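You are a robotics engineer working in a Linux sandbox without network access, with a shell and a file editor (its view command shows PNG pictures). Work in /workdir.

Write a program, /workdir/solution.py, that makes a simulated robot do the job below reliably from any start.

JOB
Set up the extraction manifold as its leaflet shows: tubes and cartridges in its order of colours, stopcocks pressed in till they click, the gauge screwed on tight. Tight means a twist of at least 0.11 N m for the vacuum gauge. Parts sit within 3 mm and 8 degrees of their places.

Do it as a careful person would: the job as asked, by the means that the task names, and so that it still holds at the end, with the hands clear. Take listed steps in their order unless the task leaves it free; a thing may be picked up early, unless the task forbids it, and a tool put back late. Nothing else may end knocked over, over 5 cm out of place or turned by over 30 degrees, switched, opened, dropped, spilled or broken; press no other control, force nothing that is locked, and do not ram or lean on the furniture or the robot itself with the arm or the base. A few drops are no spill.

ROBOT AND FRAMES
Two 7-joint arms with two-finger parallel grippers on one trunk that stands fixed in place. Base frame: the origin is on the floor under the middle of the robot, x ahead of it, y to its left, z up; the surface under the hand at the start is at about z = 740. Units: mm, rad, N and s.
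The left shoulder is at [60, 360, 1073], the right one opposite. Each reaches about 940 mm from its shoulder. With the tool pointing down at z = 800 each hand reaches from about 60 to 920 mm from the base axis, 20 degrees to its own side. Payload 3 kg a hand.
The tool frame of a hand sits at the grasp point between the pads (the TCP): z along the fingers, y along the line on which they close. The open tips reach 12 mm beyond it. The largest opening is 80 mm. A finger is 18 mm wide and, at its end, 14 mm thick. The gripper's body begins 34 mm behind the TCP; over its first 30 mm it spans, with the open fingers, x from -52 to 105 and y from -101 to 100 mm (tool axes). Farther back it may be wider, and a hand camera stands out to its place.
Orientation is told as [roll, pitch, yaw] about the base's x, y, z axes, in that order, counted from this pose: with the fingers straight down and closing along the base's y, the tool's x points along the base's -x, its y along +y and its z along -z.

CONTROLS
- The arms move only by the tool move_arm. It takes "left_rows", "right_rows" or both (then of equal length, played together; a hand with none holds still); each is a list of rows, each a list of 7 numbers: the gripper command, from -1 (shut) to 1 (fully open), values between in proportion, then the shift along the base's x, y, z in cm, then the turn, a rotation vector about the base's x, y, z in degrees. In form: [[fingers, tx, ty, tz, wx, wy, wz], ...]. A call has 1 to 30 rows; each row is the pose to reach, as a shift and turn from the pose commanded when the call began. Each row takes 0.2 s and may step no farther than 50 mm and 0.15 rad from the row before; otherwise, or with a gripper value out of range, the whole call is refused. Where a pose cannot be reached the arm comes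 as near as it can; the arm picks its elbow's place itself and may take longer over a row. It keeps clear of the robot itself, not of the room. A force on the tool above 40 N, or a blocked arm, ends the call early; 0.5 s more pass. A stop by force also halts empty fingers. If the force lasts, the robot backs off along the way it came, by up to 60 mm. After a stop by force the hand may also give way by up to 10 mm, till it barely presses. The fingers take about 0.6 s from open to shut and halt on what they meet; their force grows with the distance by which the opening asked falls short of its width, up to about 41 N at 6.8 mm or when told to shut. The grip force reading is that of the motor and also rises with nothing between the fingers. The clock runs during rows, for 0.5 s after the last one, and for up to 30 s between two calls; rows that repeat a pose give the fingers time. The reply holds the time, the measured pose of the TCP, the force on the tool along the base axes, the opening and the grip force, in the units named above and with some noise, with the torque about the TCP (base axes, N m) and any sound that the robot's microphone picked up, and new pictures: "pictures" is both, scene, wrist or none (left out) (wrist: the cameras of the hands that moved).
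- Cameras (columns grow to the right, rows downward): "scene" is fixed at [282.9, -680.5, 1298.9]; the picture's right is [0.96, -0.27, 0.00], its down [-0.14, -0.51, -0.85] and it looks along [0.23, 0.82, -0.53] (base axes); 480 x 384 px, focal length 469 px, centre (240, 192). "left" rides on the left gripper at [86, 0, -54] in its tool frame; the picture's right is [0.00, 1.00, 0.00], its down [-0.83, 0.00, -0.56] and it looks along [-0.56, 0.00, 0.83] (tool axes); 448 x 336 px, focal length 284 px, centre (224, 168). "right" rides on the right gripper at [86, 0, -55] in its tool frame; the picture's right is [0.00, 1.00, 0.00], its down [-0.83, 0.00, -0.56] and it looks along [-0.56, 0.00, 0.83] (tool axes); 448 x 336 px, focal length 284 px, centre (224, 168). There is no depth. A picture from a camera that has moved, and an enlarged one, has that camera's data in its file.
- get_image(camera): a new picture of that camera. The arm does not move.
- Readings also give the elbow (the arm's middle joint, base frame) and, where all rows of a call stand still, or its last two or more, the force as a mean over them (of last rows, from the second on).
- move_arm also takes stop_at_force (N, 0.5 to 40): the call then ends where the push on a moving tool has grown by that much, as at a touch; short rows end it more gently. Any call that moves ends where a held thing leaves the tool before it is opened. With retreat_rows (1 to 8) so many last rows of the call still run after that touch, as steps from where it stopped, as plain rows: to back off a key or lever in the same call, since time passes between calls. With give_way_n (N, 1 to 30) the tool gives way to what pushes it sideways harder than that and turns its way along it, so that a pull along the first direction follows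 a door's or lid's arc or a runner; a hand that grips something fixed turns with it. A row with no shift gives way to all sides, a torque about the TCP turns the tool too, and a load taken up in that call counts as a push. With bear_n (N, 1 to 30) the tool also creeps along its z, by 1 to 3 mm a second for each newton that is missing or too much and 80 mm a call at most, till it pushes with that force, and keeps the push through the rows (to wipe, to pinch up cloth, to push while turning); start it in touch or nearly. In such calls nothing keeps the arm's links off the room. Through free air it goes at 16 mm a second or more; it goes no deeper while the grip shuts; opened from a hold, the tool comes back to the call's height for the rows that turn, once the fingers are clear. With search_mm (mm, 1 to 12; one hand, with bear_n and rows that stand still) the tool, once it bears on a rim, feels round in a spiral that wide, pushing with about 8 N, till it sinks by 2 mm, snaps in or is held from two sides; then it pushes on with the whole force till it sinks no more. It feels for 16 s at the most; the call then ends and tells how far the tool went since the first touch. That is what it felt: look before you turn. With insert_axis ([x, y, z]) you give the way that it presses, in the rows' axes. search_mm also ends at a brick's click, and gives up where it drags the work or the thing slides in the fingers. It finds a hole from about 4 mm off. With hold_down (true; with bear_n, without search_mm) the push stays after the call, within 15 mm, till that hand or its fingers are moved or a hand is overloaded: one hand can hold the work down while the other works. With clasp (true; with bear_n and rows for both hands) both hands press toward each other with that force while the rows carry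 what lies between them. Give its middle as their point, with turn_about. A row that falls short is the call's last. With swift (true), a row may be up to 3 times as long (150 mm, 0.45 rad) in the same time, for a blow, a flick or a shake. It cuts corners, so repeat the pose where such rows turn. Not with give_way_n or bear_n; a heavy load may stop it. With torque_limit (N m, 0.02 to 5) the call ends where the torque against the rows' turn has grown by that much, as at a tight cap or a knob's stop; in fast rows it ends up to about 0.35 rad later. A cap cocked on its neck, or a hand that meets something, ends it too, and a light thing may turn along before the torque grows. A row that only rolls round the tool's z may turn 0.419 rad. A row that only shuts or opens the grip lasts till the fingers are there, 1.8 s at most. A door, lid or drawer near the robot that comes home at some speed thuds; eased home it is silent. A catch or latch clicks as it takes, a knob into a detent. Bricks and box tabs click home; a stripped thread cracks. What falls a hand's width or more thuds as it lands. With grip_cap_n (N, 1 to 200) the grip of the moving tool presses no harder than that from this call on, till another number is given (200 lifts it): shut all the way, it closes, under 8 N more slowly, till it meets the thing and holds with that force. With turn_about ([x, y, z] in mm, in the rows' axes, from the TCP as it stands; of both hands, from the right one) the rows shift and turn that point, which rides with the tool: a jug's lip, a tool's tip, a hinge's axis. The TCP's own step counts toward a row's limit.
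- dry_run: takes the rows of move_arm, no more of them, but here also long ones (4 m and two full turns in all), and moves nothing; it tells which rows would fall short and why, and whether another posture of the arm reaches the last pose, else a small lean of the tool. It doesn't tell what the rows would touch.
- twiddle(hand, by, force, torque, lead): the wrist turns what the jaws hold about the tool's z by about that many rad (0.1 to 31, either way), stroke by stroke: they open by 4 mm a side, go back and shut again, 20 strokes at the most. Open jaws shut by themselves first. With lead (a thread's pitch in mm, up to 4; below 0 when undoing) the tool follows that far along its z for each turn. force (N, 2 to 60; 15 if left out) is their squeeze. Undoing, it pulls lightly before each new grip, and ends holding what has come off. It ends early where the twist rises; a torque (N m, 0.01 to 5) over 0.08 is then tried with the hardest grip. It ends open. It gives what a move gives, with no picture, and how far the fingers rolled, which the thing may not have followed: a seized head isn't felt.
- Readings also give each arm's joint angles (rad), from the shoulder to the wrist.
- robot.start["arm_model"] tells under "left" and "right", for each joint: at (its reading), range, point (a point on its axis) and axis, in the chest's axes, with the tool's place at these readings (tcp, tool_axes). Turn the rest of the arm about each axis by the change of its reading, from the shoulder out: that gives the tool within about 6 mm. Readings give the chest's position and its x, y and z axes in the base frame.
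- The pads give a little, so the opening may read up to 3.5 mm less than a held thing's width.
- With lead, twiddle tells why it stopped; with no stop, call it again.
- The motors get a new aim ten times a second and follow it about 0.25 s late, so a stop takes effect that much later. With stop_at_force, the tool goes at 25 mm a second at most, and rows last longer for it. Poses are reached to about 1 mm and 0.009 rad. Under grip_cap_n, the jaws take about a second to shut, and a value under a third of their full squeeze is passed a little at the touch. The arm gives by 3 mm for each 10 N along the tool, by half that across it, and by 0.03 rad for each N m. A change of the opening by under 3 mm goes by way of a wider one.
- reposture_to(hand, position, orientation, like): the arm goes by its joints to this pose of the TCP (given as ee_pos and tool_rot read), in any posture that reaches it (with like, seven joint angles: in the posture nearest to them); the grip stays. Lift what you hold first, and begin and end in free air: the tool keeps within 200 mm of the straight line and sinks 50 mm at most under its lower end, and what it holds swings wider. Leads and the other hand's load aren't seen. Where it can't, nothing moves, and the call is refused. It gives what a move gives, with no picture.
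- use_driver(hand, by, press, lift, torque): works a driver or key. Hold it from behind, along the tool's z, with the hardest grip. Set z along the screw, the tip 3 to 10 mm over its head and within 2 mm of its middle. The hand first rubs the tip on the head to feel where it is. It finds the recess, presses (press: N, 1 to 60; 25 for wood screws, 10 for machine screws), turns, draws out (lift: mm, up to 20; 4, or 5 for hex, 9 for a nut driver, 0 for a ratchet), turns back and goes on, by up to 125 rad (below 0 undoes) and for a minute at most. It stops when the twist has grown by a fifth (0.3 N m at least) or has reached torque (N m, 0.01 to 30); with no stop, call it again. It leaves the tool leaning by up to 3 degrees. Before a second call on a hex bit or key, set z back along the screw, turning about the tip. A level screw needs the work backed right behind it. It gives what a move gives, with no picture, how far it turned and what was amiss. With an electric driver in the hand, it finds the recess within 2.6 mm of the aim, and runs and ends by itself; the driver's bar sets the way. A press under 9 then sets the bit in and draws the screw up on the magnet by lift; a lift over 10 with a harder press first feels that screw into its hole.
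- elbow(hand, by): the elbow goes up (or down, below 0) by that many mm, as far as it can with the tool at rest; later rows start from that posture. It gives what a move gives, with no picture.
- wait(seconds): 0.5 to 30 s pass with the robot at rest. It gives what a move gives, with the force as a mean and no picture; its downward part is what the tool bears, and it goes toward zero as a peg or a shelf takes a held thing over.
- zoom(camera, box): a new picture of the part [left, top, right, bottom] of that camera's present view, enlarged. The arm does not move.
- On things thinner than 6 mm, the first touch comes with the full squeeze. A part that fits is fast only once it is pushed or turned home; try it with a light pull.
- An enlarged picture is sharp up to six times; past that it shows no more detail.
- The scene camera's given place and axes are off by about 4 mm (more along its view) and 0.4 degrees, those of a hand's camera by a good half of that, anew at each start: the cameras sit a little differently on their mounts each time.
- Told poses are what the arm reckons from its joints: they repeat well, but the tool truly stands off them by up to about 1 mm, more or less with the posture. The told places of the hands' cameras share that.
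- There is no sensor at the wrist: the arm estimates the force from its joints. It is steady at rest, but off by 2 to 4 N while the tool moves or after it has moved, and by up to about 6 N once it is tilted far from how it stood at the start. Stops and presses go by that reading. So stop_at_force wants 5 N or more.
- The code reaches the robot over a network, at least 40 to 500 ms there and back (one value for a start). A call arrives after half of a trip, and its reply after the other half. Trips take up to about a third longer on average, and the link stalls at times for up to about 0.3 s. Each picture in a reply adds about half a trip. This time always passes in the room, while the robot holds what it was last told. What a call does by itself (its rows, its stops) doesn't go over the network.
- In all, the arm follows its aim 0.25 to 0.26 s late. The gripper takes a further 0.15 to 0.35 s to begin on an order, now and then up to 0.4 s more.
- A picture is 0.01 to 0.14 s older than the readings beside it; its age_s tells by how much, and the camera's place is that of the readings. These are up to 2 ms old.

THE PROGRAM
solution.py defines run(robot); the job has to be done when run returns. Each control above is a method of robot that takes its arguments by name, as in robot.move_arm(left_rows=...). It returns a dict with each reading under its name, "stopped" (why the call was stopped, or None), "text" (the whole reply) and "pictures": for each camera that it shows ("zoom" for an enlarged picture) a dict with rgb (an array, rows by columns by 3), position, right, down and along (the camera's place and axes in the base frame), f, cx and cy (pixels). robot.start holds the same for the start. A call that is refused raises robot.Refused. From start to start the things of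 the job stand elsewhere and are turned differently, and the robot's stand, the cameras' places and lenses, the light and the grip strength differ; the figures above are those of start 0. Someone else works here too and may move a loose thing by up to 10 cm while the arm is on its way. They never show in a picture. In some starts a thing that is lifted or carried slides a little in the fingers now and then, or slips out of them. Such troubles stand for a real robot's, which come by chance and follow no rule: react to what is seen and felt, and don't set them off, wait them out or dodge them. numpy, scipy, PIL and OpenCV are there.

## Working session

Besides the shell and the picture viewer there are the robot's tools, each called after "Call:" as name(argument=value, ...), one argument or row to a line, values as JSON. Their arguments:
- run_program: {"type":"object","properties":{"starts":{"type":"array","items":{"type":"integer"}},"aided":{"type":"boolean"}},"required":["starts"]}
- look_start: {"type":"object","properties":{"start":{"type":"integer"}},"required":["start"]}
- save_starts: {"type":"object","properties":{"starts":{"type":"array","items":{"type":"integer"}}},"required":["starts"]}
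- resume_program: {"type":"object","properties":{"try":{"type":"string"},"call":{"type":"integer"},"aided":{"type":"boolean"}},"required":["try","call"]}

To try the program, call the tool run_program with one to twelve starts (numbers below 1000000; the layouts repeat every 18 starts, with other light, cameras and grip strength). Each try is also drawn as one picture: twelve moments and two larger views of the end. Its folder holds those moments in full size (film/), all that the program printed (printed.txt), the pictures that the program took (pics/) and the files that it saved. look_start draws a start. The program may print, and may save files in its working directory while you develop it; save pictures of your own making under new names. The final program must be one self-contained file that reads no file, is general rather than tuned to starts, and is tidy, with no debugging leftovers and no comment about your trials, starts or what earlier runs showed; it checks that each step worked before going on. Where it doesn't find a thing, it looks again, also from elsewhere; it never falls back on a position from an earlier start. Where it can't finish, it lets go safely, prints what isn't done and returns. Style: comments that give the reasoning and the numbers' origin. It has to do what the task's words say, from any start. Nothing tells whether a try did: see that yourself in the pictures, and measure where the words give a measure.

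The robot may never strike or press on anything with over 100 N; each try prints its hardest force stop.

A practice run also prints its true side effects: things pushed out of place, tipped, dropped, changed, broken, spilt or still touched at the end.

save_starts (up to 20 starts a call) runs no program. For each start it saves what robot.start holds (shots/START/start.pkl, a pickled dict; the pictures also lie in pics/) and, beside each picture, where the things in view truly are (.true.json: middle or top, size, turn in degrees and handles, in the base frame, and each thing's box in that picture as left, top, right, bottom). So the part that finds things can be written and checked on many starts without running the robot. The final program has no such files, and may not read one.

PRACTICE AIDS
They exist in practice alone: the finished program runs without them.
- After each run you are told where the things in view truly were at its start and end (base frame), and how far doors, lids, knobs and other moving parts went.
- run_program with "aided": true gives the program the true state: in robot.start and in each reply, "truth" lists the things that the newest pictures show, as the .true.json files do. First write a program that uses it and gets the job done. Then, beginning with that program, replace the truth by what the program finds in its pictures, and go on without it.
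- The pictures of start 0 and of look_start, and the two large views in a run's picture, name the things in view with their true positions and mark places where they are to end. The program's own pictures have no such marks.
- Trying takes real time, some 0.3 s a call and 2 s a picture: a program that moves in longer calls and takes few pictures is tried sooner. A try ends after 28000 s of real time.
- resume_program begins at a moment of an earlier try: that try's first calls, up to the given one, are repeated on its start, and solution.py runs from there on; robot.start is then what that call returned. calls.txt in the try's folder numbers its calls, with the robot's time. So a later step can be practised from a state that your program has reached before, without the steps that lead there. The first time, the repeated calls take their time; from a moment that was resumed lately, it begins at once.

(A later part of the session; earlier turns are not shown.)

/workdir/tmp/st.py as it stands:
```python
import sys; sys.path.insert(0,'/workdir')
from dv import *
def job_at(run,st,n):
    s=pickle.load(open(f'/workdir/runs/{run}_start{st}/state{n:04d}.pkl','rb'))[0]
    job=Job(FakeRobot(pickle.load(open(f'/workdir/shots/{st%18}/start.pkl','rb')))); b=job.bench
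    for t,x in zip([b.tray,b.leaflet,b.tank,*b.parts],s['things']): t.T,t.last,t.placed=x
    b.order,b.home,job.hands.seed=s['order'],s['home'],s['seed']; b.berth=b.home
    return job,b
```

```bash
cd /workdir && cat devlog.py && ls runs/030_start73 && tail -60 runs/030_start73/log.txt | cut -c1-220 && cat runs/030_start73/calls.txt | tail -60 | cut -c1-200
```

```text
# ---- development only ----
import pickle as _pickle, time as _time, base64 as _b64, traceback as _tb
np.set_printoptions(suppress=True, precision=2, linewidth=220)
class D: drop=(); picks={}; done=(); calls=0; last=0; t=0; truth=[]; pics=0; state=None; skip=(); t0=_time.process_time(); out=None; bench=None
def log(*a):
    if D.out is None: D.out=open('log.txt','w')
    print(f'[{D.calls} {D.t:.0f}s]',*a,file=D.out,flush=True)
def keep(name, *things): _pickle.dump(things, open(name + '.pkl', 'wb'))
def vdump(v): return dict(rgb=v.rgb, f=v.f, cx=v.centre[0], cy=v.centre[1], camera=v.camera, clear=v.clear)
def extra(r): return [l[:110] for l in r['text'].split('\n') if l and not l.startswith(('left', 'right', 'chest', 'time', 'picture', 'zoom', 'stops so', 'hardest', 'fingers rolled', 'strokes'))]
def say(a, what=''):
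    log(f"{what} {a.name} p{a.tool[:3,3].round(1)} z{a.tool[:3,2].round(2)} F{a.reply[a.name+'_contact_force']} gap {a.gap} gf {a.reply[a.name+'_grasp_force']}")
class Spy:
    def __init__(s,r): s.r=r; s.start=r.start; s.Refused=r.Refused
    def __getattr__(s,n):
        def f(*a,**k):
            r=getattr(s.r,n)(*a,**k); D.calls+=1
            if n!='zoom': D.last=D.calls
            if n in('zoom','get_image'): D.pics+=1
            D.t=r.get('time',D.t); D.truth=r.get('truth') or D.truth
            if n not in('zoom','get_image') and extra(r): log('     !',n,extra(r))
            return r
        return f
_C={'stopcock':(5,0,8),'cartridge':(0,0,28),'tank':(0,-29,66),'lid':(0,0,21.5),'carrier':(0,0,56),'gauge':(0,0,16),'tube':(0,0,50)}
def vs(thing,T=None):
    T=thing.T if T is None else T
    if T is None: return 'None'
    c=carry(T,_C[thing.kind]); key={'tube':'collection'}.get(thing.kind,thing.kind); L=[t for t in D.truth if key in t['name']]
    s=f'at {c.round(0)} tilt {angle(T[:3,2],Z):.0f}'
    if L:
        t=min(L,key=lambda t:np.linalg.norm(t['centre']-c)); s+=f" ERR {(c-t['centre']).round(1)} ttilt {t['tilt']}"
        if thing.kind in('tank','lid','carrier'): s+=f" dyaw {wrapped(heading(T[:3,1])-t['yaw'],180):.1f}"
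    return s
def wrap(cls,name):
    def deco(g):
        f=getattr(cls,name); setattr(cls,name,lambda self,*a,**k:g(f,self,*a,**k))
    return deco
_fit=fit; _shares=[]
def fit(*a,**k):
    T,q=_fit(*a,**k); _shares.append(round(q,2)); return T,q
def _views(tag,thing,views,T0):
    keep(f'v{D.calls:04d}_{tag}',thing.kind,thing.colour,T0,thing.T,[vdump(v) for v in views],[(a.white,a.tool,a.grip) for a in D.arms],[(s.T,s.half,s.round) for s in D.bench.room([thing]).solids])
@wrap(Eyes,'measure')
def _(f,self,thing,views,*a):
    T0=thing.T; _shares.clear()
    if thing.slender and not (thing.upright or thing.propped): return f(self,thing,views,*a)
    r=f(self,thing,views,*a); _views('measure',thing,views,T0)
    log(f'  measure {thing.name} {_shares} moved {(thing.T-T0)[:3,3].round(1)} {np.degrees(rotvec(thing.T[:3,:3]@T0[:3,:3].T)).round(0)}',vs(thing)); return r
@wrap(Eyes,'locate')
def _(f,self,thing,view,point):
    _shares.clear(); r=f(self,thing,view,point); _views('locate',thing,[view],pose(point)); log(f'  locate {thing.name} {_shares[1::2]} {r} p {point.round(0)}',vs(thing)); return r
@wrap(Eyes,'examine')
def _(f,self,thing,point):
    global fit
    V=[]; g=fit
    def fit(sh,T,views,*a,**k): V[:]=views; return g(sh,T,views,*a,**k)
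    _shares.clear(); T0=thing.T
    try: r=f(self,thing,point)
    finally: fit=g
    _views('examine',thing,V,pose(point)); keep(f'v{D.calls:04d}_truth',D.truth); log(f'  EXAMINE {thing.name} {_shares[1::2]} {r} p {point.round(0)}',vs(thing),'propped' if thing.propped else ''); return r
@wrap(Eyes,'measure_grip')
def _(f,self,arm,socket=None):
    th=arm.load; T0=th.T; S0=socket and socket.T; _shares.clear(); look=arm.look; V=[]
    arm.look=lambda *a:(V.append(look(*a)),V[-1])[1]
    r=f(self,arm,socket); del arm.look; _views('grip',th,V,T0); R=arm.tool[:3,:3].T
    log(f'  grip {th.name} {_shares} slid {(R@(carry(th.T,th.core)-carry(T0,th.core))).round(1)} {np.degrees(R@rotvec(th.T[:3,:3]@T0[:3,:3].T)).round(0)}',vs(th),f'socket {(socket.T-S0)[:3,3].round(1)} '+vs(socket) if socket else '')
    return r
@wrap(Hands,'plan')
def _(f,self,thing,seat=None,arm=None,room=None):
    p=f(self,thing,seat,arm,room)
    if arm and p.arm: g=p.grasp; log(f'  grasp {thing.name} {arm.name} cost {p.cost:.1f} toolz {g.tools[0][:3,2].round(2)} w {g.widths[0]:.0f} axis {g.grips[0][:3,2].round(2)} at {g.grips[0][:3,3].round(1)}')
    return p
@wrap(Hands,'take')
def _(f,self,thing,*a,**k):
    log('PICK',thing.name); return f(self,thing,*a,**k)
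@wrap(Hands,'pick')
def _(f,self,thing,*a,**k):
    r=f(self,thing,*a,**k); say(r[0],'  holds'); arm=r[0]
    key=thing.kind+('2' if thing.kind=='stopcock' and thing.from_hole else ''); D.picks[key]=D.picks.get(key,0)+1
    for kk,n,dz in D.drop:
        if (kk,n)==(key,D.picks[key]):
            log('TEST DROP',thing.name,dz); arm.move(shifted(arm.tool,(dz-45)*Z),step=12); arm.load=None
            arm.move(arm.tool,opening=arm.gap+7,hold=3); arm.move(shifted(arm.tool,(110-dz)*Z),step=15); arm.load=thing; arm.move(arm.tool,opening=0,hold=4)
    return r
@wrap(Hands,'lower')
def _(f,self,arm,place,force,step):
    th=arm.load; r=f(self,arm,place,force,step); say(arm,f'  lower {th.name} off {(th.T-place)[:3,3].round(1)}'); return r
@wrap(Hands,'shift')
def _(f,self,part,*a):
    log('SHIFT',part.name); return f(self,part,*a)
@wrap(Arm,'lift_elbow')
def _(f,self):
    n=D.calls; j=self.joints; T=self.tool; f(self)
    if D.calls>n: log('  ELBOW',self.name,'planned/before/after z',self.kinematics(np.r_[self.solve([T])[0],[j],[self.joints]])[2][:,2,3].round(),self.joints.round(1),'tool off',round(apart(T,self.tool),1))
@wrap(Arm,'swing')
def _(f,self,*a):
    log('  swing',self.name); return f(self,*a)
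_print=print
def print(*a,**k):
    if 'file' not in k and str(a[0]).startswith(('Trouble','Stopping')):
        s=_tb.format_exc().strip(); log('TROUBLE',s.split('\n')[-1] if 'Trouble' in s.split('\n')[-1] else s)
    _print(*a,**k)
@wrap(Hands,'let_go')
def _(f,self,arm,*a):
    if arm.load is None: say(arm,'  dragged')
    return f(self,arm,*a)
def _things(b): return [b.tray,b.leaflet,b.tank,*b.parts]
@wrap(Job,'attempt')
def _(f,self,step,*a):
    b=self.bench; name=step.__name__; key=(name,)+tuple(getattr(x,'colour',x) for x in a if not isinstance(x,(dict,list,np.ndarray)))
    if name in D.skip or key in D.done: return None
    if name not in('move_tank','drag'):
        keep(f'state{D.last:04d}',dict(things=[(t.T,t.last,t.placed) for t in _things(b)],order=b.order,home=b.home,seed=self.hands.seed,done=self.done,
            arms=[(x.mount,x.white,x.opening,x in self.mover.parked,x.clicks) for x in self.mover.arms],calls=D.last))
    log('STEP',*key,*[x[:3,3].round() for x in a if isinstance(x,np.ndarray) and x.ndim==2],f'state{D.last} cpu {_time.process_time()-D.t0:.0f} pics {D.pics}')
    f(self,step,*a)
    if name in('sink_carrier','stand_tube','close_lid'): self.done[key]=None
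@wrap(Hands,'drag')
def _(f,self,place):
    log('DRAG to',(place-self.bench.home)[:2,3].round()); f(self,place)
@wrap(Job,'do')
def _(f,self):
    try: f(self)
    except Exception: log(_tb.format_exc()); raise
@wrap(Hands,'press')
def _(f,self,top):
    log('PRESS',top.round()); return f(self,top)
@wrap(Job,'review')
def _(f,self):
    log('REVIEW'); return f(self)
@wrap(Job,'__init__')
def _(f,self,robot):
    if D.state:
        r=robot.get_image(camera='left'); robot.start=dict(robot.start,pictures={'left':r['pictures']['left'],'right':robot.get_image(camera='right')['pictures']['right']})
    f(self,robot); self.done={}; D.bench=self.bench; D.arms=self.mover.arms
    if D.state:
        s=_pickle.loads(_b64.b64decode(D.state))[0]; b=self.bench
        for t,x in zip(_things(b),s['things']): t.T,t.last,t.placed=x
        b.order,b.home,self.hands.seed,self.done=s['order'],s['home'],s['seed'],s['done']; b.berth=b.home; D.calls+=s['calls']; D.done=set(self.done)
        for a,x in zip(self.mover.arms,s['arms']):
            a.mount,a.white,a.opening=x[:3]; a.clicks=x[4]
            if x[3]: self.mover.parked.add(a)
        self.eyes.survey=lambda:None
_run=run
def run(robot):
    try: _run(Spy(robot))
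    except Exception: log(_tb.format_exc()); print(_tb.format_exc()[-700:])
    print(f'robot {D.t:.0f}s cpu {_time.process_time()-D.t0:.0f}s calls {D.calls} pics {D.pics}')
calls.txt
film
film.png
log.txt
pics
printed.txt
solution.py
state0002.pkl
v0481_measure.pkl
v0484_measure.pkl
v0486_measure.pkl
v0488_measure.pkl
v0491_measure.pkl
v0512_measure.pkl
v0514_measure.pkl
v0516_measure.pkl
v0528_measure.pkl
v0530_measure.pkl
v0532_measure.pkl
v0545_measure.pkl
v0547_measure.pkl
v0549_measure.pkl
v0562_measure.pkl
v0564_measure.pkl
v0566_measure.pkl
v0578_measure.pkl
v0580_measure.pkl
v0584_measure.pkl
v0606_measure.pkl
v0621_measure.pkl
[547 1475s]   measure tank [0.52] moved [-0.4 -0.7 -0.2] [-0. -0.  0.] at [552. 299. 812.] tilt 0 ERR [-0.3  0.1  0.2] ttilt 0 dyaw -0.1
[549 1479s]   measure tank [0.57] moved [-0.5  2.   0.2] [-0.  0.  0.] at [552. 302. 813.] tilt 0 ERR [-0.2  2.9  0.6] ttilt 0 dyaw -0.2
[549 1479s] TROUBLE <run_path>.Trouble: the right hand cannot get where it should
[550 1481s] DRAG to [0. 0.]
[561 1530s]   ELBOW left planned/before/after z [1395. 1371. 1390.] [-0.7 -0.2  1.2  2.6 -0.4  0.9  0.5] tool off 0.4
[562 1530s]   measure tank [0.51] moved [ 0.1 -0.5 -0.3] [ 0. -0.  0.] at [552. 299. 812.] tilt 0 ERR [0.1 0.3 0.1] ttilt 0 dyaw -0.1
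[564 1535s]   measure tank [0.52] moved [-0.6 -0.2  0.1] [ 0. -0.  0.] at [552. 300. 813.] tilt 0 ERR [-0.4  0.5  0.5] ttilt 0 dyaw -0.1
[566 1539s]   measure tank [0.58] moved [-0.4  1.9  0.1] [0. 0. 0.] at [552. 302. 813.] tilt 0 ERR [-0.1  2.6  0.8] ttilt 0 dyaw -0.2
[566 1539s] TROUBLE <run_path>.Trouble: the right hand cannot get where it should
[567 1541s] DRAG to [0. 0.]
[578 1586s]   measure tank [0.36] moved [ 1.4 -0.1 -0.4] [-0.  0. -0.] at [554. 299. 814.] tilt 0 ERR [ 1.6 -0.4  2.5] ttilt 0 dyaw -0.3
[580 1591s]   measure tank [0.36] moved [ 4.8  9.1 -0. ] [ 0. -0.  0.] at [557. 300. 832.] tilt 0 ERR [ 5.   0.6 20.1] ttilt 0 dyaw -0.1
[583 1602s]   ELBOW left planned/before/after z [1314. 1278. 1310.] [ 0.3  0.5  0.4  1.4 -0.7  2.1 -0.3] tool off 1.2
[584 1602s]   measure tank [0.19] moved [0. 0. 0.] [ 0. -0.  0.] at [552. 278. 859.] tilt 0 ERR [  0.1 -21.4  47.4] ttilt 0 dyaw -0.3
[584 1602s] TROUBLE <run_path>.Trouble: the right hand cannot get where it should
[585 1604s] DRAG to [0. 0.]
[586 1606s]   swing left
[590 1620s]   ELBOW right planned/before/after z [1376. 1123. 1370.] [ 2.6 -0.2 -2.1  2.2  0.8  0.6 -1.7] tool off 0.3
[592 1624s]   gripped right p[550.6 -41.4 950.9] z[ 0.    0.64 -0.77] F[0.8, 0.2, 0.0] gap 0.0 gf 17.9
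[593 1627s]   pull right p[550.5 -25.1 883. ] z[ 0.    0.63 -0.78] F[-0.5, -0.4, -1.7] gap 0.0 gf 18.4
[594 1630s]   pull right p[550.7  -7.6 813.7] z[ 0.    0.62 -0.78] F[0.1, -0.9, -0.1] gap 0.0 gf 17.9
[595 1630s] []
[595 1630s]   dragged right p[550.7  -7.6 813.7] z[ 0.    0.62 -0.78] F[0.1, -0.9, -0.1] gap 0.0 gf 17.9
[599 1667s]   swing right
[602 1718s] TROUBLE <run_path>.Trouble: the left hand cannot get where it should
[603 1726s] SHIFT gauge
[603 1726s] PICK gauge
[606 1765s]   measure gauge [0.98] moved [ 0.2 -0.   0. ] [-0.  0. -0.] at [489. 588. 756.] tilt 0 ERR [0.1 0.1 0. ] ttilt 0
[606 1765s]   grasp gauge left cost 3.1 toolz [-0.22 -0.13 -0.97] w 50 axis [-0.26 -0.   -0.97] at [ 8.5 -0.  31.9]
[611 1804s]   holds left p[489.3 588.  817.5] z[-0.22 -0.13 -0.97] F[-0.5, 0.2, -2.2] gap 38.6 gf 23.1
[613 1838s]   lower gauge off [0.8 0.8 0.6] left p[569.8 629.8 774.6] z[-0.22 -0.13 -0.97] F[1.9, 0.4, -0.3] gap 38.6 gf 23.0
[616 1843s] PICK gauge
[616 1843s] TROUBLE <run_path>.Trouble: no hand has room to take the gauge
[617 1874s] SHIFT gauge
[617 1874s] PICK gauge
[620 1916s]   ELBOW left planned/before/after z [1323. 1278. 1318.] [-0.1  0.5 -0.4  2.   0.3  0.9 -0.1] tool off 0.6
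[621 1916s]   measure gauge [0.95] moved [0.2 0.3 0.1] [ 0. -0. -0.] at [569. 630. 756.] tilt 0 ERR [-0.6 -0.3  0.1] ttilt 0
[621 1916s]   grasp gauge left cost 2.4 toolz [-0.12 -0.07 -0.99] w 50 axis [ 0.14  0.   -0.99] at [-4.6  0.  32.7]
[626 1955s]   holds left p[568.8 629.6 818. ] z[-0.12 -0.07 -0.99] F[0.9, 0.7, -3.1] gap 38.6 gf 23.2
[628 1990s]   lower gauge off [ 0.1 -0.2  0. ] left p[628.3 628.7 773.6] z[-0.13 -0.   -0.99] F[0.3, 0.9, -1.3] gap 38.6 gf 22.9
[631 1994s] PICK gauge
[631 1994s] TROUBLE <run_path>.Trouble: no hand has room to take the gauge
[631 1994s] Traceback (most recent call last):
  File "solution.py", line 2336, in _
    try: f(self)
         ~^^^^^^
  File "solution.py", line 1951, in do
    self.attempt(self.set_gauge)
    ~~~~~~~~~~~~^^^^^^^^^^^^^^^^
  File "solution.py", line 2249, in <lambda>
    f=getattr(cls,name); setattr(cls,name,lambda self,*a,**k:g(f,self,*a,**k))
                                                             ~^^^^^^^^^^^^^^^
  File "solution.py", line 2329, in _
    f(self,step,*a)
    ~^^^^^^^^^^^^^^
  File "solution.py", line 1929, in attempt
    raise Trouble(f'it went wrong {TRIES} times over')
<run_path>.Trouble: it went wrong 8 times over

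[631 1994s] TROUBLE <run_path>.Trouble: it went wrong 8 times over
573 1568.5 s move_arm
574 1570.9 s move_arm
575 1577.1 s move_arm
576 1581.3 s move_arm
577 1586.2 s move_arm
578 1586.6 s zoom
579 1591.4 s move_arm
580 1591.7 s zoom
581 1598.7 s move_arm
582 1600.3 s move_arm
583 1602.2 s elbow
584 1602.5 s zoom
585 1604.2 s move_arm
586 1606.0 s move_arm
587 1609.0 s reposture_to
588 1614.8 s move_arm
589 1616.8 s move_arm
590 1619.9 s elbow
591 1622.9 s move_arm
592 1624.5 s move_arm
593 1627.0 s move_arm
594 1629.6 s move_arm
595 1629.9 s get_image
596 1631.8 s move_arm
597 1633.4 s move_arm
598 1634.4 s move_arm
599 1667.1 s move_arm
600 1673.1 s reposture_to
601 1704.4 s move_arm
602 1717.9 s move_arm
603 1725.6 s move_arm
604 1761.4 s move_arm
605 1765.2 s move_arm
606 1765.5 s zoom
607 1797.4 s move_arm
608 1798.7 s move_arm
609 1800.7 s move_arm
610 1802.8 s move_arm
611 1804.4 s move_arm
612 1836.4 s move_arm
613 1838.4 s move_arm
614 1840.2 s move_arm
615 1841.8 s move_arm
616 1842.7 s move_arm
617 1874.2 s move_arm
618 1910.0 s move_arm
619 1914.5 s move_arm
620 1916.3 s elbow
621 1916.6 s zoom
622 1948.7 s move_arm
623 1950.0 s move_arm
624 1952.2 s move_arm
625 1953.7 s move_arm
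626 1955.3 s move_arm
627 1987.5 s move_arm
628 1989.5 s move_arm
629 1991.3 s move_arm
630 1992.9 s move_arm
631 1993.9 s move_arm
632 2027.1 s move_arm
```

```bash
cd /workdir && cat src/a_geometry.py src/c_things.py
```

```text
import itertools
import re

import cv2
import numpy as np
from scipy.ndimage import maximum_filter1d
from scipy.spatial.transform import Rotation

# --------------------------------------------------------------------------------------------------
# Geometry. A pose is a 4 x 4 matrix; lengths are in mm, angles in degrees unless a name says rad.
# --------------------------------------------------------------------------------------------------

X, Y, Z = np.eye(3)
DOWN = np.diag([-1.0, 1.0, -1.0])       # the tool's axes when roll, pitch and yaw read zero


def unit(v):
    v = np.asarray(v, float)
    return v / np.maximum(np.linalg.norm(v, axis=-1, keepdims=True), 1e-12)


def about(axis, degrees):
    return Rotation.from_rotvec(unit(axis) * np.radians(degrees)).as_matrix()


def rotvec(R):
    return Rotation.from_matrix(R).as_rotvec()


def pose(p=(0, 0, 0), R=None):
    T = np.eye(4)
    T[:3, 3] = p
    if R is not None:
        T[:3, :3] = R
    return T


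def inverse(T):
    return pose(-T[:3, :3].T @ T[:3, 3], T[:3, :3].T)


def carry(T, points):
    return np.asarray(points, float) @ T[:3, :3].T + T[:3, 3]


def shifted(T, shift):
    return pose(T[:3, 3] + shift, T[:3, :3])


def apart(A, B):
    """How far two poses are from each other, in mm; a degree counts as 2 mm."""
    turn = np.degrees(np.linalg.norm(rotvec(A[:3, :3] @ B[:3, :3].T)))
    return max(np.linalg.norm(A[:3, 3] - B[:3, 3]), 2 * turn)


def axes(z, x):
    """Right-handed axes with this z, and with x as near to the given one as can be."""
    z = unit(z)
    y = unit(np.cross(z, x))
    return np.column_stack([np.cross(y, z), y, z])


def heading(v):
    return np.degrees(np.arctan2(v[1], v[0]))


def angle(a, b):
    return np.degrees(np.arccos(np.clip(unit(a) @ unit(b), -1, 1)))


def wrapped(degrees, period=360):
    return (degrees + period / 2) % period - period / 2


class Solid:
    """A box, or (if round) a cylinder along its own z."""

    def __init__(self, T, half, round_=False):
        self.T, self.half, self.round = T, np.asarray(half, float), round_

    def at(self, T):
        return Solid(T @ self.T, self.half, self.round)

    def distance(self, points):
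        """Signed distance of the points from the surface."""
        q = np.abs((points - self.T[:3, 3]) @ self.T[:3, :3])
        if self.round:
            d = np.stack([np.hypot(q[..., 0], q[..., 1]) - self.half[0], q[..., 2] - self.half[2]], -1)
        else:
            d = q - self.half
        return np.sqrt((np.maximum(d, 0) ** 2).sum(-1)) + np.minimum(d.max(-1), 0)

    def grown(self, margin):
        return Solid(self.T, np.maximum(self.half + margin, 0.01), self.round)

    def span(self, starts, ways):
        """At which multiples of their ways lines enter and leave the solid; a miss leaves first."""
        o, d = (starts - self.T[:3, 3]) @ self.T[:3, :3], ways @ self.T[:3, :3]
        d = np.where(np.abs(d) < 1e-6, 1e-6, d)
        a, b = (-self.half - o) / d, (self.half - o) / d
        enter, leave = np.minimum(a, b).max(-1), np.maximum(a, b).min(-1)
        if self.round:
            dd, od, oo = ((u[..., :2] * v[..., :2]).sum(-1) for u, v in ((d, d), (o, d), (o, o)))
            root = np.sqrt(np.maximum(od ** 2 - dd * (oo - self.half[0] ** 2), 0))
            enter, leave = np.maximum(enter, (-od - root) / dd), np.minimum(leave, (-od + root) / dd)
        return enter, leave

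    def hides(self, eye, points):
        enter, leave = self.span(eye, points - eye)
        return (enter < leave) & (enter < 1) & (leave > 0)

    def skin(self, step):
        """Points on the surface, at most `step` apart."""
        ticks = [np.linspace(-h, h, int(np.ceil(2 * h / step)) + 1) for h in self.half]
        if self.round:
            r = self.half[0]
            t = np.linspace(0, 2 * np.pi, max(8, int(np.ceil(2 * np.pi * r / step))), endpoint=False)
            points = [(r * np.cos(a), r * np.sin(a), z) for a in t for z in ticks[2]]
            points += [(0, 0, -self.half[2]), (0, 0, self.half[2])]
        else:
            points = np.array(list(itertools.product(*ticks)))
            points = points[(np.abs(points) > self.half - 1e-6).any(1)]
        return carry(self.T, points)


def box(x, y, z):
    """The box that spans these three ranges."""
    spans = np.array([x, y, z], float)
    return Solid(pose(spans.mean(1)), np.abs(spans[:, 1] - spans[:, 0]) / 2)


def rod(start, end, radius):
    start, end = np.asarray(start, float), np.asarray(end, float)
    way = unit(end - start)
    R = axes(way, X if abs(way[0]) < 0.9 else Y)
    return Solid(pose((start + end) / 2, R), (radius, radius, np.linalg.norm(end - start) / 2), True)


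def riding(poses, points):
    """The same points carried by each of the poses: poses by points by 3."""
    return points @ poses[:, :3, :3].transpose(0, 2, 1) + poses[:, None, :3, 3]


class Relief:
    """How high the solids stand over each square mm of the table.

    The hand comes down on things from straight above, so whatever is over the relief is also free
    all the way up.
    """
    CORNER, SIZE = np.array([0, -1000]), np.array([1200, 2000])

    def __init__(self, solids, floor):
        self.heights = np.full(self.SIZE, floor, np.float32)
        for solid in solids:
            corners = carry(solid.T, solid.half * list(itertools.product((-1, 1), repeat=3)))
            (x0, y0), (x1, y1) = self.cells(corners.min(0)), self.cells(corners.max(0)) + 1
            grid = np.moveaxis(np.mgrid[x0:x1, y0:y1, :1], 0, -1)[:, :, 0] + (*self.CORNER + 0.5, 0)
            enter, leave = solid.span(grid, Z)
            patch = self.heights[x0:x1, y0:y1]
            np.maximum(patch, np.where(enter < leave, leave, floor), out=patch)

    def cells(self, points):
        return np.clip((points[..., :2] - self.CORNER).astype(int), 0, self.SIZE - 1)

    def under(self, points):
        cells = self.cells(points)
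        return self.heights[cells[..., 0], cells[..., 1]]

    def rise(self, poses, points):
        """How far each pose would have to rise for the points that ride on it to be clear."""
        poses = np.reshape(poses, (-1, 4, 4))
        lots = (riding(poses[k:k + 200], points) for k in range(0, len(poses), 200))
        return np.concatenate([np.zeros(0)] + [(self.under(lot) - lot[..., 2]).max(1) for lot in lots])


# --------------------------------------------------------------------------------------------------
# The kit's parts, as measured in enlarged pictures. Each stands upright on its own origin; the long
# ones lie along y, with the tank's front toward -x and its valve toward -y.
# --------------------------------------------------------------------------------------------------

TABLE = 740.0                           # as told
TRAY_DEPTH, RIM_HEIGHT = 6.0, 3.0       # the tray's floor over the table, and its rim over the floor
TANK_TOP = 133.0                        # its height
PLUG, LID_TOP = 7.0, 19.3               # how deep the lid goes into the tank, and where its ports begin
PLACES = (69.0, 29.0, -29.0, -69.0)     # y of the carrier's holes and the lid's ports, left to right
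# The floors of the holes on the tray: in the rack that holds the tubes, and in the empty block before it.
RACK_PLACES = np.array([(60.0, y - 261, 0) for y in (63, 21, -21, -63)])
BLOCK_PLACES = RACK_PLACES + (-95, 0, 0)
COLOURS = {'red': (0, 1, 0), 'yellow': (0, 0, 1), 'green': (0, -1, 0), 'blue': (0, 0, -1)}     # as changes


def rectangle(x, y, z):
    return [(x[0], y[0], z), (x[1], y[0], z), (x[1], y[1], z), (x[0], y[1], z)]


def make_tray():
    """The tray with its three racks; the origin is on its floor where the tank stands."""
    shape = Shape()
    x, y = (-205, 115), (-358, 342)
    shape.polygon(rectangle(x, y, RIM_HEIGHT / 2), DARK, step=12)
    shape.solids.append(box(x, y, (-TRAY_DEPTH, 0)))
    for k, inward in ((0, 5), (1, -5)):
        shape.solids.append(box((x[k], x[k] + inward), y, (0, RIM_HEIGHT)))
        shape.solids.append(box(x, (y[k], y[k] + inward), (0, RIM_HEIGHT)))
    for middle, half_x, half_y, top in ((60, 16, 79, 26), (-35, 16, 79, 30), (-125, 10, 73, 11)):
        shape.block(box((middle - half_x, middle + half_x), (-261 - half_y, -261 + half_y), (0, top)), BRIGHT, 1, 6)
    for x, y, _ in BLOCK_PLACES:
        shape.circle(np.array([x, y, 30]), 8.7, DARK, 10)
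    return shape


def make_tank(closed):
    shape = Shape()
    if closed:
        shape.block(box((-44, 44), (-98, 98), (TANK_TOP, TANK_TOP - PLUG + LID_TOP)), BRIGHT, 1, 4)
    glass = (0.5, -3, 0)                # a little lighter and greener than what lies behind it; faint, so tripled
    shape.boxes.append((box((-44, 44), (-98, 98), (2.5, TANK_TOP)), glass, 1.5, 3))
    for x, y in itertools.product((-30, 30), (-80, 80)):
        shape.circle(np.array([x, y, 2.5]), 8, DARK, 16)
    shape.block(box((-11, 11), (-156, -130), (48, 71.5)), COLOURS['yellow'], 1.5)
    return shape


# Glass hides nothing, so the tank's bulk is kept apart from its shape: body, valve, pipe and spout.
TANK_BULK = [box((-44, 44), (-98, 98), (0, TANK_TOP)), box((-11, 11), (-156, -130), (48, 71.5)),
             rod((0, -143, 70), (0, -143, 82), 5), rod((0, -130, 60), (0, -98, 60), 6),
             rod((0, -143, 60), (38, -143, 60), 5)]


# The finished manifold adds the lid, and over it the row of stopcocks and cartridges.
MANIFOLD_BULK = [*TANK_BULK, box((-44, 44), (-98, 98), (0, 146)), box((-17, 11), (-80, 80), (0, 238))]


def make_lid():
    shape = Shape()
    shape.block(box((-44, 44), (-98, 98), (PLUG, LID_TOP)), BRIGHT, 1, 4)
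    shape.solids += [box((-37, 37), (-91, 91), (0, PLUG)), box((-21, 21), (-7, 7), (LID_TOP, 43))]
    return shape


def make_carrier():
    shape = Shape()
    shape.block(box((-20, 20), (-88, 88), (50, 56)), BRIGHT, 1, 4)
    shape.block(box((-34, 34), (-88, 88), (0, 3.4)), BRIGHT, 0.5, 4)
    shape.solids += [box((-7, 7), (-7, 7), (3.4, 112))]
    for y in PLACES:
        shape.circle(np.array([0, y, 56]), 8.9, DARK, 20)
    return shape


def make_gauge():
    shape = Shape()
    shape.solids += [rod(11 * Z, 32 * Z, 20), rod(0 * Z, 11 * Z, 9)]
    shape.circle(32 * Z, 17.5, BRIGHT, 48)
    return shape


def make_tube(colour):
    shape = Shape()
    shape.barrel(54, 97.9, 8.1, COLOURS[colour], (True, False))
    shape.band(97.9, 8.1, -1, COLOURS[colour], 48)
    shape.barrel(97.9, 100, 8, ANY, (False, True), 1)
    shape.barrel(0.7, 54, 8, ANY, (True, False), 3)         # clear glass, which shows faintly
    return shape


def make_stopcock():
    """The origin is at the shoulder over the tip, and the handle points along x."""
    shape = Shape()
    shape.barrel(0, 25, 7, COLOURS['yellow'], step=1)
    shape.barrel(-8.8, 0, 2.2, COLOURS['yellow'], (True, False), 1)
    shape.block(box((5, 16.8), (-2.3, 2.3), (3.1, 9.9)), (-0.3, -1, -0.3), 0.5, 0.6)
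    return shape


def make_cartridge(colour):
    """The origin is at the shoulder over the tip."""
    shape = Shape()
    shape.barrel(18, 60, 7.8, COLOURS[colour], (False, False))
    shape.band(18, 7.8, 1, COLOURS[colour])
    shape.band(60, 7.8, -1, COLOURS[colour])
    shape.barrel(0, 18, 7.75, ANY, (True, False), 1.2)
    shape.barrel(64, 66, 10.5, ANY)
    shape.barrel(-9.8, 0, 2.2, ANY, (True, False), 0.8)
    shape.solids.append(rod(60 * Z, 64 * Z, 7.75))
    return shape


def on_board(u, v):
    """A point of the leaflet, u to the right of its middle and v up its 30 degree slope."""
    u, v = np.broadcast_arrays(u, v)
    return np.stack([0.5 * v, -u, 3 + 0.866 * v], -1)


# Where the leaflet's third picture draws the tubes, from the left to the valve, and a bare patch of its paper.
DRAWN_TUBES = [on_board(u + np.tile((-1, 0, 1), 3), v + np.repeat((-3, 0, 3), 3))
               for u, v in ((23.5, 240), (35, 238), (52, 234), (63.5, 231))]
BARE_PAPER = on_board(np.linspace(10, 80, 8), 184)


def make_leaflet():
    """The origin is on the table under the middle of the board's foot. It is known by its dark prints."""
    shape, face = Shape(), np.array([-0.866, 0, 0.5])
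    tank = np.array([(-192, 200), (-192, 236), (-180, 248), (-125, 235), (-125, 199), (-137, 187.5)])
    for corners in (tank, tank + (100.5, 0), tank + (201, 0), [(-195, 277), (124, 277), (124, 296), (-195, 296)],
                    [(8, 15), (147, 15), (147, 77), (8, 77)],
                    [(-138, 27), (-138, 58), (-128, 66), (-78, 57), (-78, 27), (-88, 17)]):
        shape.polygon(on_board(*np.transpose(corners)), DARK, face, 8)
    shape.solids.append(Solid(pose(on_board(0, 151) - 4 * face, axes(on_board(0, 1) - 3 * Z, face)), (3, 212, 153)))
    shape.solids.append(box((20, 160), (-150, 150), (0, 30)))       # its foot plate
    return shape


TRAY, LID, CARRIER, GAUGE, STOPCOCK, LEAFLET = (
    make_tray(), make_lid(), make_carrier(), make_gauge(), make_stopcock(), make_leaflet())
TANK, CLOSED_TANK = make_tank(False), make_tank(True)
TUBES = {colour: make_tube(colour) for colour in COLOURS}
CARTRIDGES = {colour: make_cartridge(colour) for colour in COLOURS}


# How each colour leans on the two colour differences of `tones`.
HUES = {'red': unit((1, 0.5)), 'yellow': unit((0.3, 1)), 'green': unit((-1, 0.15)), 'blue': unit((-0.3, -1)),
        'teal': unit((-1, -0.55))}


def hue(tone, name):
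    """How strongly these tones have that colour; nothing if they are over 25 degrees off it."""
    along = tone[..., 1:] @ HUES[name]
    return np.where(along > 0.9 * np.linalg.norm(tone[..., 1:], axis=-1), along, 0)


def colour_order(patches):
    """The colours that four patches of tones show, or None unless each of the four is there once.

    Labels measure 0.3 to 0.9 and greys under 0.1.
    """
    amounts = np.array([[hue(patch, name).mean() for name in COLOURS] for patch in patches])
    names = [list(COLOURS)[k] for k in amounts.argmax(1)]
    return names if len(set(names)) == 4 and amounts.max(1).min() > 0.1 else None


def colour_map(view, kind, height):
    """How much each place at about this height has the colour of a label or of a stopcock; from 1 on it counts."""
    tone, scale = view.tones.copy(), view.scale(height)
    if kind == 'stopcock':
        # Its teal handle is small and its beige body pale, so both are taken against their surroundings.
        small = cv2.resize(np.clip(128 + 255 * tone, 0, 255).astype(np.uint8), None, fx=scale / 4, fy=scale / 4)
        tone -= (cv2.resize(cv2.medianBlur(small, 17), tone.shape[1::-1]) - np.float32(128)) / 255
        beige = hue(tone, 'yellow')
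        amount = (2 * hue(tone, 'teal') + np.where(beige < 0.3, beige, 0)) / 0.06
    else:
        amount = hue(tone, kind) / 0.2
    return cv2.GaussianBlur((amount * view.clear).astype(np.float32), (0, 0), 5 / scale)


def spots(view, kind, height, screens=()):
    """The places at this height that have that colour, the clearest first."""
    amount = colour_map(view, kind, height)
    peaks = (amount > 1) & (amount >= cv2.dilate(amount, np.ones((int(22 / view.scale(height)) | 1,) * 2)))
    pixels = np.argwhere(peaks)[np.argsort(-amount[peaks]), ::-1] + 0.5
    points = view.point(pixels, height)
    return points[view.shows(points, screens)]
```

```bash
cd /workdir && head -45 runs/030_start73/log.txt | cut -c1-200; sed -n 466,565p runs/030_start73/calls.txt | tr '\n' ';' | cut -c1-2500; cat tmp/t55.py; cat sim.py
```

```text
[468 0s] STEP click_again state2 cpu 1 pics 2
[468 0s] STEP set_gauge state2 cpu 1 pics 2
[468 0s] DRAG to [  1. 220.]
[471 1230s]   gripped right p[550.4  -9.2 814.4] z[ 0.    0.62 -0.78] F[2.5, -1.4, 0.2] gap 12.0 gf 23.1
[472 1233s]   pull right p[552.5  57.5 814.4] z[ 0.    0.62 -0.78] F[1.6, -14.3, 0.2] gap 12.0 gf 23.2
[473 1236s]   pull right p[551.5 138.6 813.8] z[ 0.    0.62 -0.78] F[0.6, -14.9, 0.9] gap 12.0 gf 22.7
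[474 1238s]   pull right p[551.4 212.  813.9] z[ 0.    0.63 -0.77] F[1.1, -13.7, 0.1] gap 12.0 gf 22.9
[475 1238s] [([552.0, 298.0, 812.0], -90.0, 0)]
[475 1238s]   dragged right p[551.4 212.  813.9] z[ 0.    0.63 -0.77] F[1.1, -13.7, 0.1] gap 12.0 gf 22.9
[481 1251s]   measure tank [0.6] moved [ 0.7 -0.2  0.9] [ 0. -0. -0.] at [552. 300. 812.] tilt 0 ERR [0.3 0.8 0.4] ttilt 0 dyaw -0.2
[484 1262s]   measure tank [0.54] moved [-1.8 -1.9 -0.6] [-0. -0.  0.] at [550. 298. 812.] tilt 0 ERR [-1.6 -1.1 -0.3] ttilt 0 dyaw -0.1
[486 1267s]   measure tank [0.53] moved [-0.4 -0.5 -0. ] [-0. -0.  0.] at [552. 299. 812.] tilt 0 ERR [-0.3  0.3  0.3] ttilt 0 dyaw -0.1
[488 1271s]   measure tank [0.56] moved [-0.6  1.4  0.2] [-0.  0.  0.] at [552. 301. 813.] tilt 0 ERR [-0.2  2.2  0.6] ttilt 0 dyaw -0.2
[488 1271s] SHIFT gauge
[488 1271s] PICK gauge
[490 1281s]   ELBOW left planned/before/after z [1350. 1298. 1344.] [ 0.1  0.4  0.6  2.2 -0.3  0.8  0.1] tool off 0.4
[491 1281s]   measure gauge [0.95] moved [1.7 0.5 0.1] [-0. -0.  0.] at [465.  27. 762.] tilt 0 ERR [-0.3  0.2  0.2] ttilt 0
[491 1281s]   grasp gauge left cost 3.1 toolz [-0.1   0.1  -0.99] w 50 axis [ 0.14  0.   -0.99] at [-4.6 -0.  32.7]
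[496 1292s]   holds left p[464.7  28.  824.3] z[-0.1   0.1  -0.99] F[0.5, 1.2, -2.2] gap 39.1 gf 22.6
[498 1303s]   lower gauge off [ 0.3 -0.2  0.4] left p[488.7 588.  774.2] z[-0.1  -0.1  -0.99] F[1.6, 1.5, 0.6] gap 38.9 gf 22.4
[501 1308s] DRAG to [0. 0.]
[512 1352s]   measure tank [0.52] moved [-0.1 -0.8 -0.4] [ 0. -0.  0.] at [552. 299. 812.] tilt 0 ERR [-0.  0. -0.] ttilt 0 dyaw -0.1
[514 1357s]   measure tank [0.51] moved [-0.3 -0.3  0.2] [ 0. -0.  0.] at [552. 300. 812.] tilt 0 ERR [-0.1  0.5  0.5] ttilt 0 dyaw -0.1
[516 1361s]   measure tank [0.55] moved [-0.6  1.9  0.2] [-0.  0. -0.] at [552. 302. 813.] tilt 0 ERR [-0.3  2.7  0.6] ttilt 0 dyaw -0.3
[516 1361s] TROUBLE <run_path>.Trouble: the right hand cannot get where it should
[517 1363s] DRAG to [0. 0.]
[528 1410s]   measure tank [0.52] moved [ 0.2 -1.  -0.1] [ 0. -0.  0.] at [552. 299. 812.] tilt 0 ERR [ 0.1 -0.3  0.2] ttilt 0 dyaw -0.2
[530 1415s]   measure tank [0.5] moved [-0.  -0.7  0.1] [ 0. -0.  0.] at [552. 299. 812.] tilt 0 ERR [0.  0.1 0.4] ttilt 0 dyaw -0.1
[532 1419s]   measure tank [0.5] moved [ 0.1 -0.6  0.1] [-0. -0.  0.] at [552. 299. 813.] tilt 0 ERR [0.3 0.2 0.5] ttilt 0 dyaw -0.2
[532 1419s] TROUBLE <run_path>.Trouble: the right hand cannot get where it should
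[533 1421s] DRAG to [0. 0.]
[544 1470s]   ELBOW left planned/before/after z [1394. 1369. 1390.] [-0.7 -0.2  1.2  2.6 -0.4  0.9  0.5] tool off 0.6
[545 1470s]   measure tank [0.52] moved [ 0.4 -0.7 -0.1] [ 0. -0.  0.] at [552. 299. 812.] tilt 0 ERR [0.4 0.  0.2] ttilt 0 dyaw -0.2
[547 1475s]   measure tank [0.52] moved [-0.4 -0.7 -0.2] [-0. -0.  0.] at [552. 299. 812.] tilt 0 ERR [-0.3  0.1  0.2] ttilt 0 dyaw -0.1
[549 1479s]   measure tank [0.57] moved [-0.5  2.   0.2] [-0.  0.  0.] at [552. 302. 813.] tilt 0 ERR [-0.2  2.9  0.6] ttilt 0 dyaw -0.2
[549 1479s] TROUBLE <run_path>.Trouble: the right hand cannot get where it should
[550 1481s] DRAG to [0. 0.]
[561 1530s]   ELBOW left planned/before/after z [1395. 1371. 1390.] [-0.7 -0.2  1.2  2.6 -0.4  0.9  0.5] tool off 0.4
[562 1530s]   measure tank [0.51] moved [ 0.1 -0.5 -0.3] [ 0. -0.  0.] at [552. 299. 812.] tilt 0 ERR [0.1 0.3 0.1] ttilt 0 dyaw -0.1
[564 1535s]   measure tank [0.52] moved [-0.6 -0.2  0.1] [ 0. -0.  0.] at [552. 300. 813.] tilt 0 ERR [-0.4  0.5  0.5] ttilt 0 dyaw -0.1
[566 1539s]   measure tank [0.58] moved [-0.4  1.9  0.1] [0. 0. 0.] at [552. 302. 813.] tilt 0 ERR [-0.1  2.6  0.8] ttilt 0 dyaw -0.2
[566 1539s] TROUBLE <run_path>.Trouble: the right hand cannot get where it should
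[567 1541s] DRAG to [0. 0.]
[578 1586s]   measure tank [0.36] moved [ 1.4 -0.1 -0.4] [-0.  0. -0.] at [554. 299. 814.] tilt 0 ERR [ 1.6 -0.4  2.5] ttilt 0 dyaw -0.3
[580 1591s]   measure tank [0.36] moved [ 4.8  9.1 -0. ] [ 0. -0.  0.] at [557. 300. 832.] tilt 0 ERR [ 5.   0.6 20.1] ttilt 0 dyaw -0.1
466 1216.0 s move_arm;467 1216.2 s get_image;468 1216.7 s get_image;469 1226.0 s move_arm;470 1228.8 s move_arm;471 1230.4 s move_arm;472 1233.0 s move_arm;473 1235.8 s move_arm;474 1238.4 s move_arm;475 1238.7 s get_image;476 1241.0 s move_arm;477 1242.6 s move_arm;478 1243.7 s move_arm;479 1249.9 s move_arm;480 1250.9 s move_arm;481 1251.2 s zoom;482 1257.4 s move_arm;483 1262.4 s move_arm;484 1262.7 s zoom;485 1267.3 s move_arm;486 1267.6 s zoom;487 1271.4 s move_arm;488 1271.7 s zoom;489 1279.2 s move_arm;490 1280.9 s elbow;491 1281.2 s zoom;492 1284.8 s move_arm;493 1286.0 s move_arm;494 1288.0 s move_arm;495 1290.1 s move_arm;496 1291.7 s move_arm;497 1301.4 s move_arm;498 1303.4 s move_arm;499 1305.2 s move_arm;500 1306.8 s move_arm;501 1307.9 s move_arm;502 1311.3 s move_arm;503 1317.6 s move_arm;504 1318.9 s move_arm;505 1324.5 s move_arm;506 1328.7 s move_arm;507 1335.0 s move_arm;508 1336.9 s move_arm;509 1343.0 s move_arm;510 1347.9 s move_arm;511 1352.5 s move_arm;512 1352.8 s zoom;513 1357.1 s move_arm;514 1357.4 s zoom;515 1360.9 s move_arm;516 1361.2 s zoom;517 1363.0 s move_arm;518 1366.9 s move_arm;519 1373.2 s move_arm;520 1375.8 s move_arm;521 1382.1 s move_arm;522 1386.2 s move_arm;523 1392.5 s move_arm;524 1395.1 s move_arm;525 1401.1 s move_arm;526 1405.4 s move_arm;527 1410.1 s move_arm;528 1410.4 s zoom;529 1415.0 s move_arm;530 1415.3 s zoom;531 1419.3 s move_arm;532 1419.6 s zoom;533 1421.4 s move_arm;534 1425.7 s move_arm;535 1432.0 s move_arm;536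 1434.7 s move_arm;537 1440.2 s move_arm;538 1444.4 s move_arm;539 1450.7 s move_arm;540 1453.2 s move_arm;541 1459.3 s move_arm;542 1463.5 s move_arm;543 1468.6 s move_arm;544 1470.0 s elbow;545 1470.3 s zoom;546 1474.9 s move_arm;547 1475.2 s zoom;548 1479.1 s move_arm;549 1479.4 s zoom;550 1481.2 s move_arm;551 1485.6 s move_arm;552 1491.1 s move_arm;553 1492.9 s move_arm;554 1498.4 s move_arm;555 1502.8 s move_arm;556 1509.1 s move_arm;557 1511.7 s move_arm;558 1518.6 s move_arm;559 1523.5 s move_arm;560 1528.5 s move_arm;561 1529.9 s elbow;562 1530.2 s zoom;563 1534.7 s move_arm;564 1535.0 s zoom;565 1538.8 s move_arm;
import sys; sys.path.insert(0,'/workdir/tmp')
from st import *
job,b=job_at('029',73,466); b.gauge.T=pose((489,588,740)); b.stand_tank(b.home@pose(220*Y))
arm=job.mover.arms[1]; w=pose((330,-560,HIGH),DOWN); arm.joints=arm.solve([w])[0][0]; arm.tool=w
goal=shifted(b.tank.T@PIPE_HOLD,40*Z); print(arm.joints,arm.solve([goal]))
P=np.concatenate([HAND,finger_skin(30)]); path=route(arm,goal,b.room().relief(12),P)
if path:
    j,m=arm.solve(path)
    for T,q,k in zip(path,j,m): print(T[:3,3].round(),T[:3,2].round(1),q.round(1),k.round(2))
else: print('none')
"""Kinematic dry run of the job's planning with perfect sight. usage: sim.py layouts... (>=100: random layout)"""
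import sys; sys.path.insert(0,'/workdir')
from dev import *
import traceback
class Rob(FakeRobot):
    class Refused(Exception): pass
    def twiddle(s,**k): return None
S=type('S',(),{})
def move(self,*goals,step=45.,opening=None,hold=0,**o):
    if opening is not None: self.opening=min(opening,80); self.gap=self.opening if opening>0 else S.shut
    last=self.tool; room=None
    for g in goals:
        S.t+=.2*(int(max(np.linalg.norm((g-last)[:3,3])/step,np.linalg.norm(rotvec(g[:3,:3]@last[:3,:3].T))/.135))+1); last=g
        j,m=self.solve([g],self.joints)
        if m[0]<0: j,m=self.solve([g]); S.notes.append(f'IK!{sys._getframe(1).f_code.co_name}{g[:3,3].round()}{g[:3,2].round(1)}' if m[0]<0 else 'ik')
        self.joints=j[0]
    S.t+=.8+.2*hold; self.tool=goals[-1]
    if self.load: self.load.T=self.tool@self.grip
Arm.move=move
def swing(self,g,j): self.tool,self.joints=g,j; S.notes.append('swing'); S.t+=3
Arm.swing=swing; Arm.lift_elbow=lambda s:None
_glide=Mover.glide
def glide(s,a,g,o=None):
    T=a.tool; r=_glide(s,a,g,o)
    if not r: S.notes.append(f'noroute{a.name[0]}{T[:3,3].round()}{T[:3,2].round(1)}->{g[:3,3].round()}{g[:3,2].round(1)}')
    return r
Mover.glide=glide
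pass; Arm.look=lambda s,p=None:None; Hands.lower=(lambda f:lambda s,a,p,force,step:None if force==20 else f(s,a,p,force,step))(Hands.lower)
_note=Arm.note
def note(s,r):
    if r is None: s.reply={'stopped':'rose to the torque'}
    else: _note(s,r)
Arm.note=note
Eyes.survey=lambda s:None; Eyes.measure=lambda s,t,v,a=0:True; Eyes.measure_grip=lambda s,a,b=None:True; Job.unclicked=lambda s:0
def locate(s,part,v,p):
    yaw=heading(part.T[:3,2]); c=list(s.bench.lying_poses(part,p))
    part.T=min(c,key=lambda T:np.linalg.norm(T[:3,:3]-part.T[:3,:3])); return True
Eyes.locate=locate
_plan=Hands.plan
def plan(s,thing,seat=None,arm=None,room=None):
    p=_plan(s,thing,seat,arm,room)
    if arm and p.arm:
        S.shut=p.grasp.shut[0]; stand=thing.slender and not thing.upright and seat
        if thing.kind in('tank','gauge') or p.cost>3 or (thing.slender and not thing.upright): S.notes.append(f"{'~' if seat is None else ''}{thing.kind[0] if thing.slender else thing.kind[:4]}{arm.name[0].upper()}{p.cost:.0f}")
    return p
Hands.plan=plan
_drag=Hands.drag
def drag(s,p):
    S.notes.append(f'DRAG{(p-S.b.home)[:2,3].round()}'); _drag(s,p)
Hands.drag=drag
_print=print
def print(*a,**k):
    if str(a[0]).startswith('Trouble'):
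        fr=traceback.extract_tb(sys.exc_info()[2]); S.notes.append('!!'+str(a[0])[9:]+'<'+'/'.join(f.name for f in fr[1:])+'>'+str([(p.name[:3],*map(int,(p.middle-S.b.tray.T[:3,3])[:2]),round(heading(p.T[:3,2]))) for p in S.b.scattered()]).replace(' ',''))
    else: _print(*a,**k)
def scatter(b,rnd):
    P=b.stopcocks+b.cartridges
    for p in P+[b.gauge]: p.T=None
    while True:
        q=carry(b.tray.T,(rnd.uniform(-225,-60),rnd.uniform(-350,200),0)); q[2]=b.ground(q); b.gauge.T=pose(q)
        if b.level(b.gauge.points()) and min(s.distance(b.gauge.points()).min() for s in b.room([b.gauge]).solids)>5: break
    for p in P:
        while True:
            q=carry(b.tray.T,(rnd.uniform(-235,150),rnd.uniform(-470,110),0)); q[2]=b.ground(q)
            c=list(b.lying_poses(p,q)); p.T=c[rnd.integers(len(c))]
            if min(s.distance(p.points()).min() for s in b.room([p]).solids)>3: break
for i in map(int,sys.argv[1:]):
    b,A,s=fake(i%18); t0=time.time(); job=Job(Rob(s['start'])); S.notes=[]; S.t=0
    if i>=100: scatter(b,np.random.default_rng(i))
    for x in (job,job.mover,job.eyes,job.hands): x.bench=b
    S.b=b; b.order=list(COLOURS); b.home=b.berth=b.tank.T
    try: job.do(); job.withdraw(); r='ok'
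    except Trouble as e: r='FAIL '+str(e)+' '+str([(p.name,(p.middle-b.tray.T[:3,3])[:2].round(),round(heading(p.T[:3,2]))) for p in b.scattered()])
    except Exception: r=traceback.format_exc()
    print(i,b.tray.T[:2,3].round(),r,f'cpu {time.time()-t0:.0f} t {S.t:.0f}',*S.notes,flush=True)
```

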